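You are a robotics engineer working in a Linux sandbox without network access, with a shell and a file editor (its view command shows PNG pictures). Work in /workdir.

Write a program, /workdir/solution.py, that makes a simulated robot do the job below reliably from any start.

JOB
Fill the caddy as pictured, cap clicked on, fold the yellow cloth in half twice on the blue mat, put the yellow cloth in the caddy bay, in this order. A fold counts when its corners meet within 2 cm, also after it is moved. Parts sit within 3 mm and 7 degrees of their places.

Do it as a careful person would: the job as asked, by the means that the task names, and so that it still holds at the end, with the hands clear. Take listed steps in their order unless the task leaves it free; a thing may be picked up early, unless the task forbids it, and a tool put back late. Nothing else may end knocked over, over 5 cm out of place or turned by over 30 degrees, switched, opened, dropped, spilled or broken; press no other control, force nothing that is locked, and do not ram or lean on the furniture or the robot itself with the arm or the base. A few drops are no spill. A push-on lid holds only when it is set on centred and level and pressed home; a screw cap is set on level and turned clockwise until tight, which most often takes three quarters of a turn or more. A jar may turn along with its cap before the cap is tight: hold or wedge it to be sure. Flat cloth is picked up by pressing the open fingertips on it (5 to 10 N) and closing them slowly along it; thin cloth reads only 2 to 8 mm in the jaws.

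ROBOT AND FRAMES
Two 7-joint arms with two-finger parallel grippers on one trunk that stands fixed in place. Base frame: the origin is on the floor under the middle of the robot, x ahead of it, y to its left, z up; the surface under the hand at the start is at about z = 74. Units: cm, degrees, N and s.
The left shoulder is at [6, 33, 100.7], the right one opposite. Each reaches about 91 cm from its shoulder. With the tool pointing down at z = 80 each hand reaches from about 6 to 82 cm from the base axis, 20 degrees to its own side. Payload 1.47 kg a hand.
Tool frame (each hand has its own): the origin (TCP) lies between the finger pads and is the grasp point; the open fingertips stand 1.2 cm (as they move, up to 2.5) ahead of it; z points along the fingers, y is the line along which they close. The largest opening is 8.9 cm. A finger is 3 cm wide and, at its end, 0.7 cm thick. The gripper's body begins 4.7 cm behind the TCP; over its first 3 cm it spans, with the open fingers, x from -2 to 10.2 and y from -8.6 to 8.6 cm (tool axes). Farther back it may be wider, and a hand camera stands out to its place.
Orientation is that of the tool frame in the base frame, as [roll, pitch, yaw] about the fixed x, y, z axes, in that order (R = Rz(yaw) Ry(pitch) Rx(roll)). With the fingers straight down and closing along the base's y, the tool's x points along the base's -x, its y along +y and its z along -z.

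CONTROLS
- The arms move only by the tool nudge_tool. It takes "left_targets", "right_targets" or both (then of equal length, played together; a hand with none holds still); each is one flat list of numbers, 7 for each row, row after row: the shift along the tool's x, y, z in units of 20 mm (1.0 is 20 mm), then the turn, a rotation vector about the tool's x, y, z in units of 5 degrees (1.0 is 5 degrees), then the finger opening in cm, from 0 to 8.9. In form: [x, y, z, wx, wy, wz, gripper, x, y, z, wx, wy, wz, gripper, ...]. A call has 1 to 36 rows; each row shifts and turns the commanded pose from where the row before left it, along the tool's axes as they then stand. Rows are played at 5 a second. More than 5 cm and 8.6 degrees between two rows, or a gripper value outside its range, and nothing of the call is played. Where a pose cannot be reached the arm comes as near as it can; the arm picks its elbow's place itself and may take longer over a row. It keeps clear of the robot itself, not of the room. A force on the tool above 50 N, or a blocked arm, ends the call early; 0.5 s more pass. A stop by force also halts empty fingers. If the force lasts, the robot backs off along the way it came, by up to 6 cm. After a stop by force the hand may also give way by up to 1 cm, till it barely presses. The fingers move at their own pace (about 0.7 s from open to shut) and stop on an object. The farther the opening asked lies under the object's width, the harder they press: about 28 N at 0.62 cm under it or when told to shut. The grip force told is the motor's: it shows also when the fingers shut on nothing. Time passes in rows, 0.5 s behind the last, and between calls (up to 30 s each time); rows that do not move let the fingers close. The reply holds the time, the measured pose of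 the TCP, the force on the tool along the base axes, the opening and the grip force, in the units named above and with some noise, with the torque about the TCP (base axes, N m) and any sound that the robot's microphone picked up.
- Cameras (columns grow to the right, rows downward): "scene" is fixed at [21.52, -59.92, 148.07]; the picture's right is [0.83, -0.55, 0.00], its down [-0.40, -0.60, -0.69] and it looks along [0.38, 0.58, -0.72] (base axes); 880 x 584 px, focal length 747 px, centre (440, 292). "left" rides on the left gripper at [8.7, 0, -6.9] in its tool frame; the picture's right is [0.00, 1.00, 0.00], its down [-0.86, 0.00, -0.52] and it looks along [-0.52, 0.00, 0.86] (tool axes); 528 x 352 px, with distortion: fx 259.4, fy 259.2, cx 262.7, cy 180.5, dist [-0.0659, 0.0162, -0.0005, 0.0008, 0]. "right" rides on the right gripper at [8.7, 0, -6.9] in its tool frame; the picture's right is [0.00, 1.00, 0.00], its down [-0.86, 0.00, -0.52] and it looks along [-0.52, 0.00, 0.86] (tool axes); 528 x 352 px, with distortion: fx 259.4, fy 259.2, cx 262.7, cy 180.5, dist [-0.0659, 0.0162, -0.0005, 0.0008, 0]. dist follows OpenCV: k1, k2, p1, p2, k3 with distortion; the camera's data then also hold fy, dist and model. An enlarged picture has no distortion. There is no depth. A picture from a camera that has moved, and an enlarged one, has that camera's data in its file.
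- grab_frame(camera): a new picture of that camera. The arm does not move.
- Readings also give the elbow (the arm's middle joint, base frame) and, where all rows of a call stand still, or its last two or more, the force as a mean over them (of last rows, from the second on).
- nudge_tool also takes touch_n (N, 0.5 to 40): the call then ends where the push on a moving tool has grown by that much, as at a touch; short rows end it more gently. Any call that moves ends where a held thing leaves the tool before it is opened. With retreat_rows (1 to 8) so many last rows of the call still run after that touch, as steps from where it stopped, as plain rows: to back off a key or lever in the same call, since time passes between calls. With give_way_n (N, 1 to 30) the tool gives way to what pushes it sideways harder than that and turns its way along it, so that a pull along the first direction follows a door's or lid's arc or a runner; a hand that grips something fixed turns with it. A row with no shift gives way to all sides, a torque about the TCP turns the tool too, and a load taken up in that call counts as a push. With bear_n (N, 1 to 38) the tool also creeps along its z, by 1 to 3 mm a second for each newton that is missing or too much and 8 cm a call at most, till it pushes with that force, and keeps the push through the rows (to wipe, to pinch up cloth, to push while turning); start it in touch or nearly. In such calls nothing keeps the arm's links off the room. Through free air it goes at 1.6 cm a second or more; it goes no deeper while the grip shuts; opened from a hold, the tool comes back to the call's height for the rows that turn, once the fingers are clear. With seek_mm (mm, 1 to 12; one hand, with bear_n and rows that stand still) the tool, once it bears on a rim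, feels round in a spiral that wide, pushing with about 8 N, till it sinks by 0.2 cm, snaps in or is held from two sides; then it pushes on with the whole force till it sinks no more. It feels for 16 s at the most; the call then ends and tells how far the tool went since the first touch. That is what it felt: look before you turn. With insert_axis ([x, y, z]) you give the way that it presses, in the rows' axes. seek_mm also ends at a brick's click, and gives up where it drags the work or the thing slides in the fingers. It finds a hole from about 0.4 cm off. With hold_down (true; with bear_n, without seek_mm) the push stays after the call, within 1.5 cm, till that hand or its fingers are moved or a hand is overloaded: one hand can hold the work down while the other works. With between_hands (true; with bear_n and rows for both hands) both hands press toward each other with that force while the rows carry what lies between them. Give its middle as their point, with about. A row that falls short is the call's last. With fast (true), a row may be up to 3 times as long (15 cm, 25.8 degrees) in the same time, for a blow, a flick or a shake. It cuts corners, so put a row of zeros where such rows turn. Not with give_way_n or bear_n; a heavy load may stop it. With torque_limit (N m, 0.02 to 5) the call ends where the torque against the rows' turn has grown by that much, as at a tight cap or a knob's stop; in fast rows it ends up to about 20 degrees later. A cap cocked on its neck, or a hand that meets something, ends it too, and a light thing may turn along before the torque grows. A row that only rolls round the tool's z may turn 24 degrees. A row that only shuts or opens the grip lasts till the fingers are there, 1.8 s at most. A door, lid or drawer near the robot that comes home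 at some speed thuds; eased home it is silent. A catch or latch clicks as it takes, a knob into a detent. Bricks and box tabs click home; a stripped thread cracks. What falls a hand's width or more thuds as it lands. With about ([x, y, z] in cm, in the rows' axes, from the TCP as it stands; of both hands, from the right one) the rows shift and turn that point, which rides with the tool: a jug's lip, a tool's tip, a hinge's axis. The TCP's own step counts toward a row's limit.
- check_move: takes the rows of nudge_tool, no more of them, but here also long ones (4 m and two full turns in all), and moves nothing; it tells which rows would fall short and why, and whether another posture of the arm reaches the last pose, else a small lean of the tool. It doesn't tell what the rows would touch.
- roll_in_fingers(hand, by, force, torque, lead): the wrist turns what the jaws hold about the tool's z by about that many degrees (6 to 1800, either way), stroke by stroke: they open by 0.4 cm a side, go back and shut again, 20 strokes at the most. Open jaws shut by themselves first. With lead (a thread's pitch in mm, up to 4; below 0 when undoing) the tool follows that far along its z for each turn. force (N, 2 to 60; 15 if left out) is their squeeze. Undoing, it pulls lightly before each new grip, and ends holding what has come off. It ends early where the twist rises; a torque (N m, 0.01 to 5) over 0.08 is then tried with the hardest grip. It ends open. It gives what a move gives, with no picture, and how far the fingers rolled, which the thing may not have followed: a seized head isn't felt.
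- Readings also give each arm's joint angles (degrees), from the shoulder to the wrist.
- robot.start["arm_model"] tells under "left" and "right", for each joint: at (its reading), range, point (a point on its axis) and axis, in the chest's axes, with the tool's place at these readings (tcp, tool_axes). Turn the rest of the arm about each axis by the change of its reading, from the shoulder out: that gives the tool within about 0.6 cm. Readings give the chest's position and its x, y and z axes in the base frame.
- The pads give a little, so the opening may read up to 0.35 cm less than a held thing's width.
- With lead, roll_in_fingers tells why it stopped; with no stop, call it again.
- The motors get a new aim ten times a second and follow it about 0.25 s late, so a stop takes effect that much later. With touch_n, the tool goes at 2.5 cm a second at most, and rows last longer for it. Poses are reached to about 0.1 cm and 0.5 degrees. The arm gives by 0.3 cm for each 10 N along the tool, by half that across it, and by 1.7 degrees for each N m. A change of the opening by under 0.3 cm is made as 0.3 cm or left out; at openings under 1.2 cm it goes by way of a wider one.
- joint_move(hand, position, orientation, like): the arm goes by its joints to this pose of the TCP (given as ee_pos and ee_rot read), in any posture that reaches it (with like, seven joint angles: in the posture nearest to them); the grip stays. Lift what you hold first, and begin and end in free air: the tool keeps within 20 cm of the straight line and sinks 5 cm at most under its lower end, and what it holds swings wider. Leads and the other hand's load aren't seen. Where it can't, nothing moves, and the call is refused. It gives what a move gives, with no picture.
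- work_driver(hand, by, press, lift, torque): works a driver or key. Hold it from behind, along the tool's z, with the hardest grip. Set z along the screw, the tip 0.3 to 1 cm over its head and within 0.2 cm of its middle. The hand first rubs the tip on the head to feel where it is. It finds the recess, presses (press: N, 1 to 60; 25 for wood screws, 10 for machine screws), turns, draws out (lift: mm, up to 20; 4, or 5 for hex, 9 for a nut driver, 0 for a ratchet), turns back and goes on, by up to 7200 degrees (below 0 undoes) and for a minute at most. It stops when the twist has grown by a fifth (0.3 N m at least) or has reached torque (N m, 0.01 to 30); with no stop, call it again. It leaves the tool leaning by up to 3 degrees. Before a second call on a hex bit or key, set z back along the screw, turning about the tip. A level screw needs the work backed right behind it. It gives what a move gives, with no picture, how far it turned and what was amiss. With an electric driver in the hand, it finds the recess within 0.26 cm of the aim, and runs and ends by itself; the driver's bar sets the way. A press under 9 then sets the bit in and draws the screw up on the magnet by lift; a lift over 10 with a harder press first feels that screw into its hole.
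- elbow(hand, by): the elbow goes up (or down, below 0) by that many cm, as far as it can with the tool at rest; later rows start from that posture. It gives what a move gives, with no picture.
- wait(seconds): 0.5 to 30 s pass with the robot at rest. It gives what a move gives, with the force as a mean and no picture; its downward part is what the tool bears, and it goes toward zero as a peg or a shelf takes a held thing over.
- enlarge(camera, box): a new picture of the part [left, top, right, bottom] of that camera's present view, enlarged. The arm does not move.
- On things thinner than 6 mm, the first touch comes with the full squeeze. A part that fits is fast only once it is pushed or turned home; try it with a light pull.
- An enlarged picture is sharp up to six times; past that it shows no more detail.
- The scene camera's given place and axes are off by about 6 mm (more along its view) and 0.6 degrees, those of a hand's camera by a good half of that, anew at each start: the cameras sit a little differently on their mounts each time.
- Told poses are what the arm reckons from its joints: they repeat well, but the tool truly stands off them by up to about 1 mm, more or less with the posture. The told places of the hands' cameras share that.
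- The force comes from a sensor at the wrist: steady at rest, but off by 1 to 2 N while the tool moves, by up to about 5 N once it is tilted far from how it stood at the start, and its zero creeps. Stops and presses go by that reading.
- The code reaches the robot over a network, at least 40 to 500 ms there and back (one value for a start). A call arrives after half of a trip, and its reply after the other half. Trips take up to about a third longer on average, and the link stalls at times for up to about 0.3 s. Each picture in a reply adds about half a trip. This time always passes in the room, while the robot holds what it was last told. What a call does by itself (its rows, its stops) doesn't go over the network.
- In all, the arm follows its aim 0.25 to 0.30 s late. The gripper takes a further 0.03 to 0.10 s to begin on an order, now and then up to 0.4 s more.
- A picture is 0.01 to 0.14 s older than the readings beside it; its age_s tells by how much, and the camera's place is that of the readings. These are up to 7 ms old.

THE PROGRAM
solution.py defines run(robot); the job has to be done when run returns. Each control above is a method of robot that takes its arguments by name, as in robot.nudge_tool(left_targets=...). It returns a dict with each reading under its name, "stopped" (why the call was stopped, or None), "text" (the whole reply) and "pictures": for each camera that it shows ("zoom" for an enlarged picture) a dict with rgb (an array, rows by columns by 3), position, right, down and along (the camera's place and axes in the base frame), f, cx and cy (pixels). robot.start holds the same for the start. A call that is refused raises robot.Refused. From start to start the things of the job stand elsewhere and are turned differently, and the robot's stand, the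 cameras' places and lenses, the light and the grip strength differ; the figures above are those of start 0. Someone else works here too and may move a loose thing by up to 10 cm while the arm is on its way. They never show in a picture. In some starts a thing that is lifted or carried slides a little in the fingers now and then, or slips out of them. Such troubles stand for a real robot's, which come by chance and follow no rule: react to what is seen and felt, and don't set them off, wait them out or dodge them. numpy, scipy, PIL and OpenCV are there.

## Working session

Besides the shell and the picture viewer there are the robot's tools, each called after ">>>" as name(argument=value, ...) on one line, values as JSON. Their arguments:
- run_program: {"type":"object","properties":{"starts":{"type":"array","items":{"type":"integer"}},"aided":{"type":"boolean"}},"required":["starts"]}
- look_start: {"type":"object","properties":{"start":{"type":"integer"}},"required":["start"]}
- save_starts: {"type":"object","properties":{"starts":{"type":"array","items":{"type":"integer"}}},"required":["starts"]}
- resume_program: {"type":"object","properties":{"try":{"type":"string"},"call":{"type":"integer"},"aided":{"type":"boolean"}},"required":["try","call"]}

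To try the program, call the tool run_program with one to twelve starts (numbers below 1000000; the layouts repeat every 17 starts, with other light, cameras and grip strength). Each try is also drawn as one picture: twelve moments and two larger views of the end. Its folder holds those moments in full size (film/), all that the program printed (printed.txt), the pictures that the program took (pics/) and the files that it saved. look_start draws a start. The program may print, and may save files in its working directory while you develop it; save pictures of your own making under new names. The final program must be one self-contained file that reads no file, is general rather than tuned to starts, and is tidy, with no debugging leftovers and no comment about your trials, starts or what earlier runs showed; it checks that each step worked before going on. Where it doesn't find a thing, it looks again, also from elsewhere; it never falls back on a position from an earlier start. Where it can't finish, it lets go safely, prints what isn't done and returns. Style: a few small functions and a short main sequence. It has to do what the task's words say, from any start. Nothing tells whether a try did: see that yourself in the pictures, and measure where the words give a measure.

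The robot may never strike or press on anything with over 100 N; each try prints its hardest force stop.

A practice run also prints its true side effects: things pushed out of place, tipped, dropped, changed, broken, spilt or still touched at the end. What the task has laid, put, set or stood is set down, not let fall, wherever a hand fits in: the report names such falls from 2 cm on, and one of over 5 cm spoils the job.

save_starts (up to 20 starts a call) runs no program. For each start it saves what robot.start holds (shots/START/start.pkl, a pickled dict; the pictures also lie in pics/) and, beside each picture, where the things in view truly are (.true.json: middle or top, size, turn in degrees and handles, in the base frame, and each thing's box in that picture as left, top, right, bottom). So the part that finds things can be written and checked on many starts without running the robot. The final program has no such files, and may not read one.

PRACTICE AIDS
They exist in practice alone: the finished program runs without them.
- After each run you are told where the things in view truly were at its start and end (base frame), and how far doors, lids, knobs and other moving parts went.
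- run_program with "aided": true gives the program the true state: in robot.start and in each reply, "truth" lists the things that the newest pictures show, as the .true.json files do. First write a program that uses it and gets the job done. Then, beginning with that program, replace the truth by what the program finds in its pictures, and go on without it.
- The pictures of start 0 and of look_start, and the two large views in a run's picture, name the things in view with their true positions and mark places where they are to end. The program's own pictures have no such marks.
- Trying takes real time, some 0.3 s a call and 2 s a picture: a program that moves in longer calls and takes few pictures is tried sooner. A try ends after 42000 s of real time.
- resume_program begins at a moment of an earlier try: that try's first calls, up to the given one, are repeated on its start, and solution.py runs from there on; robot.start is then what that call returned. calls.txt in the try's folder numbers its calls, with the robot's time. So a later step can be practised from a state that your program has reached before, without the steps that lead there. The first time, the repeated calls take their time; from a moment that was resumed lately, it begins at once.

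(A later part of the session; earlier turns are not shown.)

View /workdir/tmp/m.png

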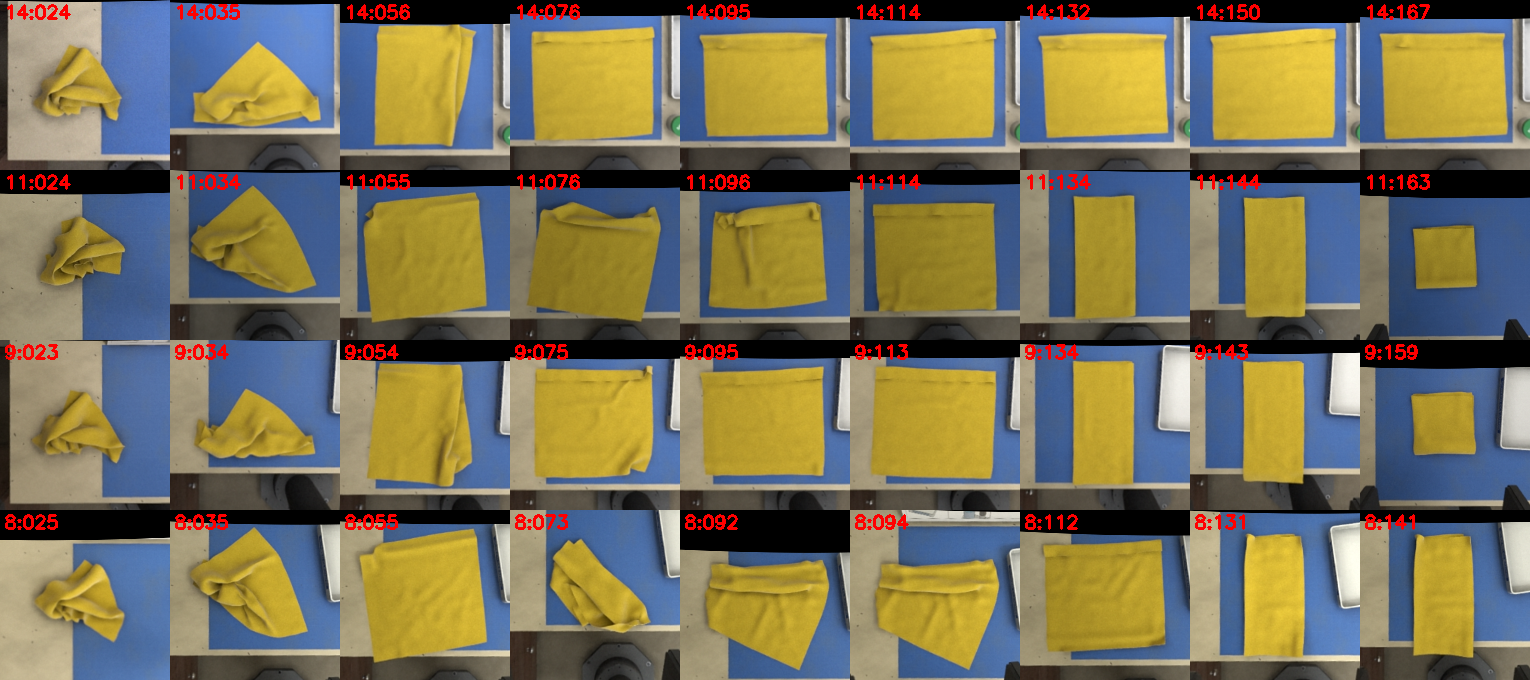

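```bash
cd /workdir; ls; wc -l src/*.py dev/*.py; cat src/a_core.py
```

```text
__pycache__
dev
montage.py
pics
runs
shots
solution.py
src
start0
tmp
   288 src/a_core.py
   259 src/b_find.py
   405 src/c_fill.py
   436 src/d_cloth.py
    16 dev/data.py
    30 dev/dbg.py
    52 dev/dry.py
    15 dev/e1.py
    10 dev/e10.py
    17 dev/e11.py
    29 dev/e12.py
     5 dev/e13.py
    12 dev/e14.py
    10 dev/e15.py
     4 dev/e16.py
    19 dev/e17.py
    25 dev/e18.py
     9 dev/e19.py
    18 dev/e2.py
    14 dev/e20.py
    27 dev/e3.py
    17 dev/e4.py
    27 dev/e5.py
    17 dev/e6.py
    17 dev/e7.py
    50 dev/e8.py
    65 dev/e9.py
    29 dev/f1.py
    16 dev/f2.py
    20 dev/kin.py
    85 dev/lib0.py
   100 dev/lib1.py
    15 dev/lib2.py
    77 dev/lib3.py
    50 dev/lib4.py
    41 dev/lib5.py
     7 dev/m1.py
    21 dev/m2.py
    10 dev/m3.py
    18 dev/m4.py
    36 dev/mock.py
    10 dev/mon.py
     8 dev/pairs.py
    24 dev/pairs2.py
    28 dev/pairs3.py
    14 dev/seq.py
    41 dev/t_drop.py
    13 dev/t_flat.py
    11 dev/t_lie.py
    26 dev/t_loc.py
    24 dev/t_plan.py
    46 dev/t_turn.py
    24 dev/t_wide.py
    28 dev/tab.py
     2 dev/v.py
    22 dev/vis.py
     9 dev/x0.py
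    25 dev/x1.py
    17 dev/x2.py
  2790 total
"""Fill the cleaning caddy, fold the yellow cloth twice on the blue mat and lay it in the caddy's bay.

Units are cm, degrees and N, in the base frame.  A hand's attitude is a yaw (where its camera side
points) and a lean (a level vector, in degrees, toward which the fingertips swing out).
"""
import re
from collections import namedtuple
from itertools import product

import cv2
import numpy as np
from scipy.ndimage import gaussian_filter1d, minimum_filter1d
from scipy.optimize import least_squares
from scipy.spatial.transform import Rotation

TABLE = 74.0
HANDS = ("left", "right")
SHOULDER = {"left": np.array([6, 33, 100.7]), "right": np.array([6, -33, 100.7])}
WRIST_BACK, WRIST_REACH = 24, 68.5
OPEN, GIVE = 8.9, 0.042
CARRY = TABLE + 19
PARK = {"left": np.array([35, 46, 104.0]), "right": np.array([42, -24, 104.0])}
CAMERA, CLEAR_SIGHT = np.array([8.7, 0, -6.9]), np.array([-0.33, 0, 0.944])
UPRIGHT = np.zeros(2)
AHEAD, LEFT, UP = np.array([1.0, 0]), np.array([0, 1.0]), np.array([0, 0, 1.0])


class Stuck(Exception):
    """A step could not be finished."""


class Upset(Exception):
    """A move was cut short by a knock, a slip or the arm's reach."""


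# ---------------------------------------------------------------- geometry

def at(xy, z):
    return np.array([xy[0], xy[1], z], float)


def at_level(vectors):
    return np.c_[vectors, np.zeros(len(vectors))]


def length(v):
    return np.linalg.norm(v, axis=-1)


def unit(v):
    return v / np.maximum(length(v), 1e-9)[..., None]


def angle(v):
    return np.degrees(np.arctan2(v[1], v[0]))


def heading(degrees):
    return np.stack([np.cos(np.radians(degrees)), np.sin(np.radians(degrees))], -1)


def wrap(degrees):
    return (degrees + 180) % 360 - 180


def across(v):
    """The level vector turned a quarter turn to the left."""
    return np.stack([-v[..., 1], v[..., 0]], -1)


def placed(points, pose):
    """Points given in a frame that stands at pose (x, y, yaw), in the base frame."""
    out = np.array(points, float)
    ahead = heading(pose[2])
    out[..., :2] = pose[:2] + out[..., :1] * ahead + out[..., 1:2] * across(ahead)
    return out


def seen_from(pose, points):
    """The x and y of these points in a frame that stands at pose."""
    ahead = heading(pose[2])
    return (points[..., :2] - pose[:2]) @ np.stack([ahead, across(ahead)], -1)


def tool_axes(yaw, lean):
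    swing = Rotation.from_rotvec([lean[1], -lean[0], 0], degrees=True)
    return (swing * Rotation.from_euler("xyz", [180, 0, yaw], degrees=True)).as_matrix()


def attitude(axes):
    """The yaw and lean of these tool axes."""
    lean = unit(axes[:2, 2]) * np.degrees(np.arccos(np.clip(-axes[2, 2], -1, 1)))
    return -angle((tool_axes(0, lean).T @ axes)[:, 0]), lean


def fingertip(opening):
    """How far the fingertips stand ahead of the TCP."""
    return 5.5 * np.sqrt(1 - ((opening / 2 - 0.9) / 5.5) ** 2) - 3


def reaches(hand, point, lean):
    wrist = point - WRIST_BACK * tool_axes(0, lean)[:, 2] - SHOULDER[hand]
    return length(wrist) <= WRIST_REACH


def lean_to_reach(hand, point, axis=None, lean=UPRIGHT):
    """This lean with the least added (along axis, else away from the shoulder) that brings the point within reach."""
    outward = unit(point[:2] - SHOULDER[hand][:2])
    axis = outward if axis is None else axis * np.sign(axis @ outward)
    return lean + axis * next((tilt for tilt in range(40) if reaches(hand, point, lean + axis * tilt)), 40)


# ---------------------------------------------------------------- pictures

class Shot:
    """A picture with its camera; mount (3 shifts, 3 turns) corrects the camera's told place, cast its colours."""

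    def __init__(self, picture, mount, cast=1):
        self.picture, self.cast = picture, cast
        self.rgb = np.ascontiguousarray(picture["rgb"], np.float32)
        self.remount(mount)

    def remount(self, mount):
        axes = np.array([self.picture[name] for name in ("right", "down", "along")], float)
        self.eye = np.array(self.picture["position"], float) + mount[:3] @ axes
        self.axes = Rotation.from_rotvec(mount[3:], degrees=True).as_matrix() @ axes

    def pixel(self, points):
        seen = (points - self.eye) @ self.axes.T
        x, y = np.moveaxis(np.clip(seen[..., :2] / np.maximum(seen[..., 2:], 0.1), -1.6, 1.6), -1, 0)
        k1, k2, p1, p2, k3 = self.picture.get("dist", [0] * 5)
        r2 = x * x + y * y
        gain = 1 + r2 * (k1 + r2 * (k2 + r2 * k3))
        x, y = (x * gain + 2 * p1 * x * y + p2 * (r2 + 2 * x * x),
                y * gain + 2 * p2 * x * y + p1 * (r2 + 2 * y * y))
        f = self.picture["f"]
        return np.stack([self.picture["cx"] + f * x, self.picture["cy"] + self.picture.get("fy", f) * y], -1)

    def colour(self, points):
        """The colours at these points; black outside the picture."""
        pixels = self.pixel(points).astype(np.float32).reshape(-1, 2)
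        padded = np.resize(pixels, (len(pixels) // 1000 + 1, 1000, 2))
        colours = cv2.remap(self.rgb, padded, None, cv2.INTER_LINEAR).reshape(-1, 3)
        return colours[:len(pixels)].reshape(points.shape) / self.cast


def grid(centre, half, step, z):
    """Points on a level square, indexed by x, then y."""
    offsets = np.arange(-half, half + step / 2, step)
    x, y = np.meshgrid(centre[0] + offsets, centre[1] + offsets, indexing="ij")
    return np.stack([x, y, np.full_like(x, z)], -1)


def has_colour(rgb, hue, spread, saturation):
    hsv = cv2.cvtColor(np.ascontiguousarray(rgb, np.float32).reshape(-1, 1, 3), cv2.COLOR_RGB2HSV).reshape(rgb.shape)
    return (abs(wrap(hsv[..., 0] - hue)) < spread) & (hsv[..., 1] > saturation) & (hsv[..., 2] > 30)


# ---------------------------------------------------------------- arms

class Arms:
    """Moves the hands through waypoints: dicts with any of p, xy, z, yaw, lean and grip."""

    FIELDS = {"p": slice(0, 3), "xy": slice(0, 2), "z": 2, "yaw": 3, "lean": slice(4, 6), "grip": 6}

    def __init__(self, robot):
        self.robot, self.reply = robot, robot.start
        self.grip = {hand: min(self.width(hand), OPEN) for hand in HANDS}
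        self.mount, self.cast = {hand: np.zeros(6) for hand in HANDS}, {hand: 1 for hand in HANDS}
        self.aimed, self.clicked = {}, False

    def position(self, hand):
        return np.array(self.reply[hand + "_ee_pos"], float)

    def width(self, hand):
        return self.reply[hand + "_gripper_width"]

    def force(self, hand):
        return np.array(self.reply[hand + "_wrist_force"], float)

    def state(self, hand):
        """x, y, z, yaw, lean (2) and grip that the next row starts from."""
        if hand in self.aimed:
            return self.aimed[hand].copy()
        yaw, lean = attitude(Rotation.from_euler("xyz", self.reply[hand + "_ee_rot"], degrees=True).as_matrix())
        wound = self.reply[hand + "_joint angles"][6] * (1 if hand == "left" else -1)
        wound += angle(self.position(hand) - SHOULDER[hand])
        return np.r_[self.position(hand), wound + wrap(yaw - wound), lean, self.grip[hand]]

    def _path(self, ways, step, turn=7):
        now = {hand: self.state(hand) for hand in ways}
        path = {hand: [] for hand in ways}
        for waypoints in zip(*ways.values()):
            goal = {hand: now[hand].copy() for hand in ways}
            for hand, waypoint in zip(ways, waypoints):
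                for name, value in waypoint.items():
                    goal[hand][self.FIELDS[name]] = value
            gaps = [goal[hand] - now[hand] for hand in ways]
            count = int(max(max(length(gap[:3]) / step, length(gap[3:6]) / turn) for gap in gaps)) + 1
            for hand in ways:
                states = np.linspace(now[hand], goal[hand], count + 1)[1:]
                states[:, 6] = goal[hand][6]
                path[hand] += list(states)
            now = goal
        return path

    def _rows(self, hand, states):
        rows, before = [], self.state(hand)
        for state in states:
            axes = tool_axes(before[3], before[4:6])
            turn = Rotation.from_matrix(axes.T @ tool_axes(state[3], state[4:6])).as_rotvec(degrees=True)
            rows += [*(state[:3] - before[:3]) @ axes / 2, *turn / 5, state[6]]
            before = state
        return [float(number) for number in rows]

    def move(self, ways, step=4.5, **options):
        """Plays the hands' waypoints together; False if a touch that was asked for ended the move."""
        path = self._path(ways, step)
        for first in range(0, len(next(iter(path.values()))), 36):
            piece = {hand: states[first:first + 36] for hand, states in path.items()}
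            rows = {hand + "_targets": self._rows(hand, states) for hand, states in piece.items()}
            self.reply = self.robot.nudge_tool(**rows, **options)
            self.clicked |= re.search("heard:.*(snap|click)", self.reply["text"]) is not None
            for hand, states in piece.items():
                self.grip[hand], self.aimed[hand] = states[-1][6], states[-1]
                pressing = length(self.force(hand)) > 4 and length(self.position(hand) - states[-1][:3]) < 3
                if self.reply["stopped"] or "bear_n" in options or not pressing:
                    del self.aimed[hand]
                if "bear_n" in options and not self.reply["stopped"]:
                    self.aimed[hand] = self.state(hand) - np.eye(7)[2] * GIVE * options["bear_n"]
            if self.reply["stopped"]:
                if "seek_mm" in options or "touch_n" in options and "as much as was asked" in self.reply["stopped"]:
                    return False
                raise Upset(self.reply["stopped"])
            if "out of reach" in self.reply["text"] and any(length(self.position(hand) - piece[hand][-1][:3]) > 3 for hand in piece):
                raise Upset("a hand fell short")
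        return True

    def go(self, hand, *waypoints, **options):
        return self.move({hand: waypoints}, **options)

    def can(self, ways):
        """Whether the hands would get through these waypoints."""
        rows = {hand + "_targets": self._rows(hand, states) for hand, states in self._path(ways, 9, 14).items()}
        return "fall short" not in self.robot.check_move(**rows)["text"]

    def unwind(self, hand, point, yaw):
        """Goes to the point with the elbow up and the wrist in the middle of its range."""
        side = 1 if hand == "left" else -1
        swing = -side * float(angle(point - SHOULDER[hand]))
        self.aimed.pop(hand, None)
        self.reply = self.robot.joint_move(hand=hand, position=[float(v) for v in point], orientation=[180, 0, yaw],
                                           like=[swing, 0, 0, 115, 0, 65, swing + side * yaw])

    def look(self, hand):
        return Shot(self.robot.grab_frame(camera=hand)["pictures"][hand], self.mount[hand], self.cast[hand])

    def look_at(self, hand, xy, distance=44, yaw=0):
        """A picture from that far off, with xy in the middle of what the fingers leave free."""
        for tilt in range(45):
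            lean = heading(yaw) * 15 + unit(xy - SHOULDER[hand][:2]) * tilt
            point = at(xy, TABLE) - tool_axes(yaw, lean) @ (CAMERA + distance * CLEAR_SIGHT)
            if reaches(hand, point, lean):
                break
        self.rise(hand)
        self.go(hand, dict(p=point, yaw=yaw, lean=lean, grip=OPEN))
        return self.look(hand)

    def above(self, hand, z):
        """The waypoint over the hand's place, at least this high."""
        point = at(self.position(hand), max(self.position(hand)[2], z))
        return dict(p=point, lean=lean_to_reach(hand, point, lean=self.state(hand)[4:6]))

    def rise(self, hand):
        if self.position(hand)[2] < CARRY - 1:
            self.go(hand, self.above(hand, CARRY))

    def park(self, hand):
        self.rise(hand)
        if length(self.position(hand) - PARK[hand]) > 1:
            self.go(hand, dict(p=PARK[hand], yaw=0, lean=UPRIGHT, grip=OPEN))
            if abs(self.reply[hand + "_joint angles"][2]) > 15:
                self.unwind(hand, PARK[hand], 0)

    def park_all_but(self, *busy):
        for hand in HANDS:
            if hand not in busy:
                self.park(hand)
```

```bash
cd /workdir; cat src/b_find.py
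```

```text
# ---------------------------------------------------------------- finding the caddy, the mat and the parts

# bands: (bottom, top, radius, top face in sight, has the part's colour); socket: place in the row of rings
Part = namedtuple("Part", "name radius height holds colour bands socket ring")
POT = Part("putty pot", 2.35, 4.2, [5.2], (132, 35, 0.2), [(3.35, 4.2, 2.35, True, True)], 6.59, 2.54)
SWAB = Part("swab tube", 1.3, 8.0, [6.3, 8], (26, 9, 0.45),
            [(7.0, 8.0, 1.3, True, True), (3.0, 5.9, 1.2, False, True)], 1.28, 1.48)
BRUSH = Part("dust brush", 1.05, 8.8, [5.6, 7.4, 9], (354, 27, 0.36),
             [(0.15, 5.2, 0.85, False, True), (6.2, 8.2, 1.05, True, False)], -2.615, 1.13)
SPRAY = Part("screen spray", 1.7, 10.6, [6.8, 8.4], (200, 11, 0.2),
             [(0.15, 2.7, 1.67, False, True), (7.3, 7.8, 1.67, True, True)], -7.12, 1.94)
CAP = Part("spray cap", 1.3, 2.8, [3.3], (223, 12, 0.2), [(0.1, 2.7, 1.3, True, True)], -7.12, None)
Sighting = namedtuple("Sighting", "score foot axis")
SURE, LIKELY = 1.08, 0.9
WIDE, SNUG = 1.8, 0.7
SOCKETED = (POT, SWAB, BRUSH, SPRAY)
SOCKET_ROW, DIVIDER, BAY = 9.59, 6.13, -3.5
RIM = np.array([9.65, 13.14])
FLOOR, RING_TOP, RIM_TOP = TABLE + 0.4, TABLE + 2.36, TABLE + 2.6
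MAT_HALF, MAT_TOP = np.array([19.0, 20.5]), TABLE + 0.1
RACK = np.array([9, -48.5])
MAT_BLUE = (215, 14, 0.35)


def best_of(scored):
    return max(scored, key=lambda one: one.score)


def caddy_lines():
    """Points on the bright top edges of the caddy (rings, rim, divider) and the level normals there."""
    points, normals = [], []
    for part in SOCKETED:
        for normal in heading(np.arange(0, 360, 20 / part.ring)):
            points.append(at((part.socket, SOCKET_ROW) + normal * part.ring, RING_TOP))
            normals.append(normal)
    for y in (RIM[1], DIVIDER, -RIM[1]):
        for x in np.arange(-8.5, 8.6, 0.5):
            points.append((x, y, RIM_TOP))
            normals.append(LEFT)
    for x in (RIM[0], -RIM[0]):
        for y in np.arange(-12, 12.1, 0.5):
            points.append((x, y, RIM_TOP))
            normals.append(AHEAD)
    return np.array(points), at_level(normals)


CADDY_POINTS, CADDY_NORMALS = caddy_lines()


def on_caddy(points, pose):
    """Caddy points in the base frame; pose is x, y, yaw and two slopes, for it may rest on the mat's edge."""
    points = np.array(points, float)
    points[..., 2] += (points[..., :2] @ pose[3:] + abs(pose[3:]) @ RIM) / 100
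    return placed(points, pose)


def match_caddy(shots, near, half, yaws):
    """The caddy's rough pose: where its edges best cover the pictures' thin bright lines."""
    step, size = 0.2, 85
    plan = grid(near, half + size * step, step, RIM_TOP)
    greys = [np.log(shot.colour(plan).min(-1) + 20) for shot in shots]
    lines = sum(np.minimum(cv2.morphologyEx(grey, cv2.MORPH_TOPHAT, np.ones((5, 5), np.uint8)), 0.2) for grey in greys)
    lines = cv2.GaussianBlur(lines, (0, 0), 1) - cv2.GaussianBlur(lines, (0, 0), 4)
    best = (-np.inf, None)
    for yaw in yaws:
        cells = np.rint(placed(CADDY_POINTS, np.array([0, 0, yaw]))[:, :2] / step).astype(int) + size
        stencil = np.zeros((2 * size + 1,) * 2, np.float32)
        stencil[tuple(cells.T)] = 1
        _, score, _, (j, i) = cv2.minMaxLoc(cv2.matchTemplate(lines, stencil, cv2.TM_CCORR))
        best = max(best, (score, (*plan[i + size, j + size, :2], yaw, 0, 0)))
    return np.array(best[1])


def trace_caddy(shot, pose, span):
    """Which of the caddy's edge points have a bright line within span of them, and its pixels."""
    offsets = np.arange(-span - 0.16, span + 0.17, 0.02)
    normals = placed(CADDY_NORMALS, np.array([0, 0, pose[2]]))
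    probes = on_caddy(CADDY_POINTS, pose)[:, None] + normals[:, None] * offsets[:, None]
    grey = shot.colour(probes).min(-1)
    slope = np.gradient(np.log(grey + 20), axis=1) / 0.02
    rise, fall = slope[:, :-16], -slope[:, 16:]
    best = (np.minimum(rise, fall) + 0.3 * (rise + fall)).argmax(1)
    rows = np.arange(len(best))
    seen = (np.minimum(rise, fall)[rows, best] > 0.25) & (grey.min(1) > 0) & (grey[rows, best + 8] > 70)
    return seen, shot.pixel(probes[rows, best + 8])[seen]


def edge_errors(shot, pose, seen, pixels):
    """How far (cm) the traced pixels lie beside the caddy's edges."""
    points = on_caddy(CADDY_POINTS[seen], pose)
    normals = placed(CADDY_NORMALS[seen], np.array([0, 0, pose[2]]))
    here = shot.pixel(points)
    square = across(shot.pixel(points + 0.1 * np.cross(normals, [0, 0, 1])) - here)
    scale = ((shot.pixel(points + 0.1 * normals) - here) * square).sum(1)
    return 0.1 * ((pixels - here) * square).sum(1) / np.where(scale == 0, 1, scale)


def fit_caddy(shots, pose, mount=None):
    """Refines the pose and, if given, the camera's mount; also tells the share of edge points that agree."""
    def errors(values):
        if mount is not None:
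            for shot in shots:
                shot.remount(values[5:])
        return np.concatenate([(values[3:5] - pose[3:]) * stiffness, values[5:] * 0.2]
                              + [edge_errors(shot, values[:5], *trace) for shot, trace in zip(shots, traces)])

    stiffness = 1 if mount is None else 0.1
    values, traces = np.r_[pose, [] if mount is None else mount], []
    for span in (0.9, 0.6, 0.3, 0.2):
        traces = [trace_caddy(shot, values[:5], span) for shot in shots]
        if sum(seen.sum() for seen, _ in traces) < 30:
            return values, 0
        values = least_squares(errors, values, loss="cauchy", f_scale=span / 5).x
    return values, (abs(errors(values)) < 0.08).sum() / len(CADDY_POINTS) / len(shots)


def follow_caddy(shot, last):
    """The caddy's pose in this picture, given where it stood last, or None."""
    rough = match_caddy([shot], last, 13, last[2] + np.arange(-42, 43, 3.0))
    pose, share = fit_caddy([shot], np.r_[rough[:3], last[3:]])
    return pose if share > 0.25 else None


def socket_of(part, caddy):
    return on_caddy([part.socket, SOCKET_ROW, FLOOR], caddy)


def find_mat(shots):
    """The middle of the mat, which lies square to the robot, or None."""
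    step = 0.25
    plan = grid((60, 10), 50, step, TABLE + 0.1)
    blue = np.zeros(plan.shape[:2], bool)
    for shot in shots:
        blue |= has_colour(shot.colour(plan), *MAT_BLUE)
    size = np.rint(2 * MAT_HALF / step).astype(int)
    stencil = np.pad(np.ones(size, np.float32), 6, constant_values=-1)
    _, score, _, (j, i) = cv2.minMaxLoc(cv2.matchTemplate(blue.astype(np.float32), stencil, cv2.TM_CCORR))
    return plan[i + 6, j + 6, :2] + MAT_HALF - step / 2 if score > 0.5 * size.prod() else None


def find_edge(shot, mat):
    """The x of the table's front edge: where its bright top ends in front of the mat."""
    plan = grid(mat - (22, 12), 6, 0.05, TABLE)[40:-65]
    grey = np.log(shot.colour(plan).mean(-1) + 20)
    return plan[3 + np.median(grey[6:] - grey[:-6], axis=1).argmax(), 0, 0]


def model_of(part, hidden, lying):
    """Short lines on the part's edges, the end (1: top, -1: foot) each belongs to, and points in its colour; x is toward the camera."""
    lines, coloured, near = [], [], at_level(heading(np.linspace(-70, 70, 9)))
    for bottom, top, radius, lid, tinted in part.bands:
        bottom = max(bottom, hidden)
        lines += [(n * radius + UP * z, np.cross(UP, n), end) for z, end in ((bottom, -(bottom < 0.2)), (top, lid)) for n in near]
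        lines += [(n * radius + UP * z, UP, 0) for n in at_level([LEFT, -LEFT])
                  for z in np.arange(0.3 if lying and len(part.bands) == 1 else bottom + 0.25, top, 0.5)]
        if tinted:
            coloured += [n * radius * 0.9 + UP * z for n in near[1::2] for z in np.linspace(bottom, top, 5)[1:-1]]
            coloured += [at(n * radius * 0.8, top) for n in heading(np.arange(-120, 121, 30)) if lid and not lying]
    return *map(np.array, zip(*lines)), np.array(coloured)


def part_frames(shot, feet, axes):
    sides = unit(np.cross(axes, shot.eye - feet))
    return np.stack([np.cross(sides, axes), sides, axes], 1)


def edge_steps(shot, feet, axes, model, margin):
    """How much the colour changes across each edge of the model; an end that faces the camera shows its far rim."""
    points, directions, ends, _ = model
    frames, facing = part_frames(shot, feet, axes), np.sign(((shot.eye - feet) * axes).sum(1))
    mirror = np.where((ends == facing[:, None])[..., None], (-1, 1, 1), 1)
    points = feet[:, None] + points * mirror @ frames
    aside = margin * unit(np.cross(directions * mirror @ frames, points - shot.eye))
    return length(np.log(shot.colour(points + aside) + 20) - np.log(shot.colour(points - aside) + 20))


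def match_part(shots, part, feet, axes, hidden=0):
    """Of these poses for the part, the one that best fits all the pictures, refined; its lowest cm may be hidden."""
    feet, axes = (values.reshape(-1, 3) for values in np.broadcast_arrays(feet, axes))
    model = model_of(part, hidden, lying=axes[0, 2] == 0)
    share = np.mean([has_colour(shot.colour(feet[:, None] + model[3] @ part_frames(shot, feet, axes)), *part.colour)
                     for shot in shots], (0, 2))
    if share.max() <= 0.4:
        return Sighting(0, feet[0], axes[0])
    feet, axes, share = (values[share > max(0.4, share.max() - 0.3)] for values in (feet, axes, share))

    def scores(feet, axes, margin):
        return np.minimum([edge_steps(shot, feet, axes, model, margin) / 0.4 for shot in shots], 1).mean((0, 2))

    best = (scores(feet, axes, 0.25) + 0.3 * share).argmax()
    foot, axis, share = feet[best], axes[best], share[best]
    for half, step, margin in ((0.4, 0.08, 0.12), (0.12, 0.02, 0.06)):
        turns = axis if axis[2] else at_level(heading(angle(axis) + np.linspace(-20, 20, 7) * half))
        feet, axes = (values.reshape(-1, 3) for values in np.broadcast_arrays(grid(foot, half, step, foot[2])[..., None, :], turns))
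        best = np.sqrt([edge_steps(shot, feet, axes, model, margin) for shot in shots]).mean((0, 2)).argmax()
        foot, axis = feet[best], axes[best]
    return Sighting(scores(foot[None], axis[None], 0.2)[0] + 0.3 * share, foot, axis)


def find_lying(shots, part, places):
    """How the part most likely lies on its side, with its first coloured band over one of these places."""
    places = places + UP * part.radius
    tinted = has_colour(shots[-1].colour(places + UP * 0.8 * part.radius), *part.colour)
    places = np.r_[places[:1], places[tinted][::1 + tinted.sum() // 3000]]
    axes = at_level(heading(np.arange(0, 360, 12)))
    return match_part(shots, part, places[:, None] - axes * sum(part.bands[0][:2]) / 2, axes)


# ---------------------------------------------------------------- finding the cloth

class Cloth:
    """The cloth's outline, anticlockwise seen from above, as a picture shows it at height z."""

    STEP = 0.1

    def __init__(self, shot, near, z):
        plan = grid(near, 36, self.STEP, z)
        red, green, blue = np.moveaxis(shot.colour(plan), -1, 0)
        yellow = ((np.minimum(red, green) - blue) / (red + 15) > 0.4).astype(np.uint8)
        rings, _ = cv2.findContours(yellow, cv2.RETR_EXTERNAL, cv2.CHAIN_APPROX_NONE)
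        ring = max(rings, key=cv2.contourArea, default=np.zeros((1, 1, 2), np.int32))
        self.area = cv2.contourArea(ring) * self.STEP ** 2
        ring = gaussian_filter1d(plan[ring[:, 0, 1], ring[:, 0, 0], :2], 1.5, axis=0, mode="wrap")
        way = np.cumsum(length(ring - np.roll(ring, 1, 0))) + 1e-6
        even = np.arange(0, way[-1], self.STEP)
        self.ring = np.stack([np.interp(even, way, values, period=way[-1]) for values in ring.T], -1)
        self._measure()

    def _measure(self):
        """The box around the outline, and its corners with their angles."""
        middle, sides, turn = cv2.minAreaRect(self.ring.astype(np.float32))
        self.middle, self.turn = np.array(middle), (turn + 45) % 90 - 45
        self.depth, self.width = np.ptp(seen_from(np.r_[middle, self.turn], self.ring), axis=0)
        self.fullness = self.area / max(np.prod(sides), 1)
        index = np.arange(len(self.ring))
        self.angles = (angle((self.walk(index, -2.5) - self.ring).T) - angle((self.walk(index, 2.5) - self.ring).T)) % 360
        self.corners = np.flatnonzero(self.angles == minimum_filter1d(self.angles, 25, mode="wrap"))

    def walk(self, index, distance):
        """The point that far along the outline."""
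        return self.ring[(index + round(distance / self.STEP)) % len(self.ring)]

    def corner(self, degrees):
        """The index of the sharp corner that lies farthest in this direction."""
        return max(self.corners, key=lambda index: self.ring[index] @ heading(degrees) + 100 * (self.angles[index] < 128))

    def grip_at(self, index, way):
        """Where to pinch the edge that leaves this corner (way 1: anticlockwise), and the edge's direction."""
        tip = self.ring[index]
        along, side = (unit(self.walk(index, sign * 3.5) - self.walk(index, sign * 0.4)) for sign in (way, -way))
        inward = way * across(along)
        skew = np.clip(side @ along / max(side @ inward, 0.1), -0.2, 0.5)
        return tip + inward * 2.35 + along * (1 + 2.35 * skew), along

    def is_rectangle(self, width, depth, fullness):
        """Whether width and depth lie in these ranges and the outline fills so much of its box."""
        return width[0] < self.width < width[1] and depth[0] < self.depth < depth[1] and self.fullness > fullness
```

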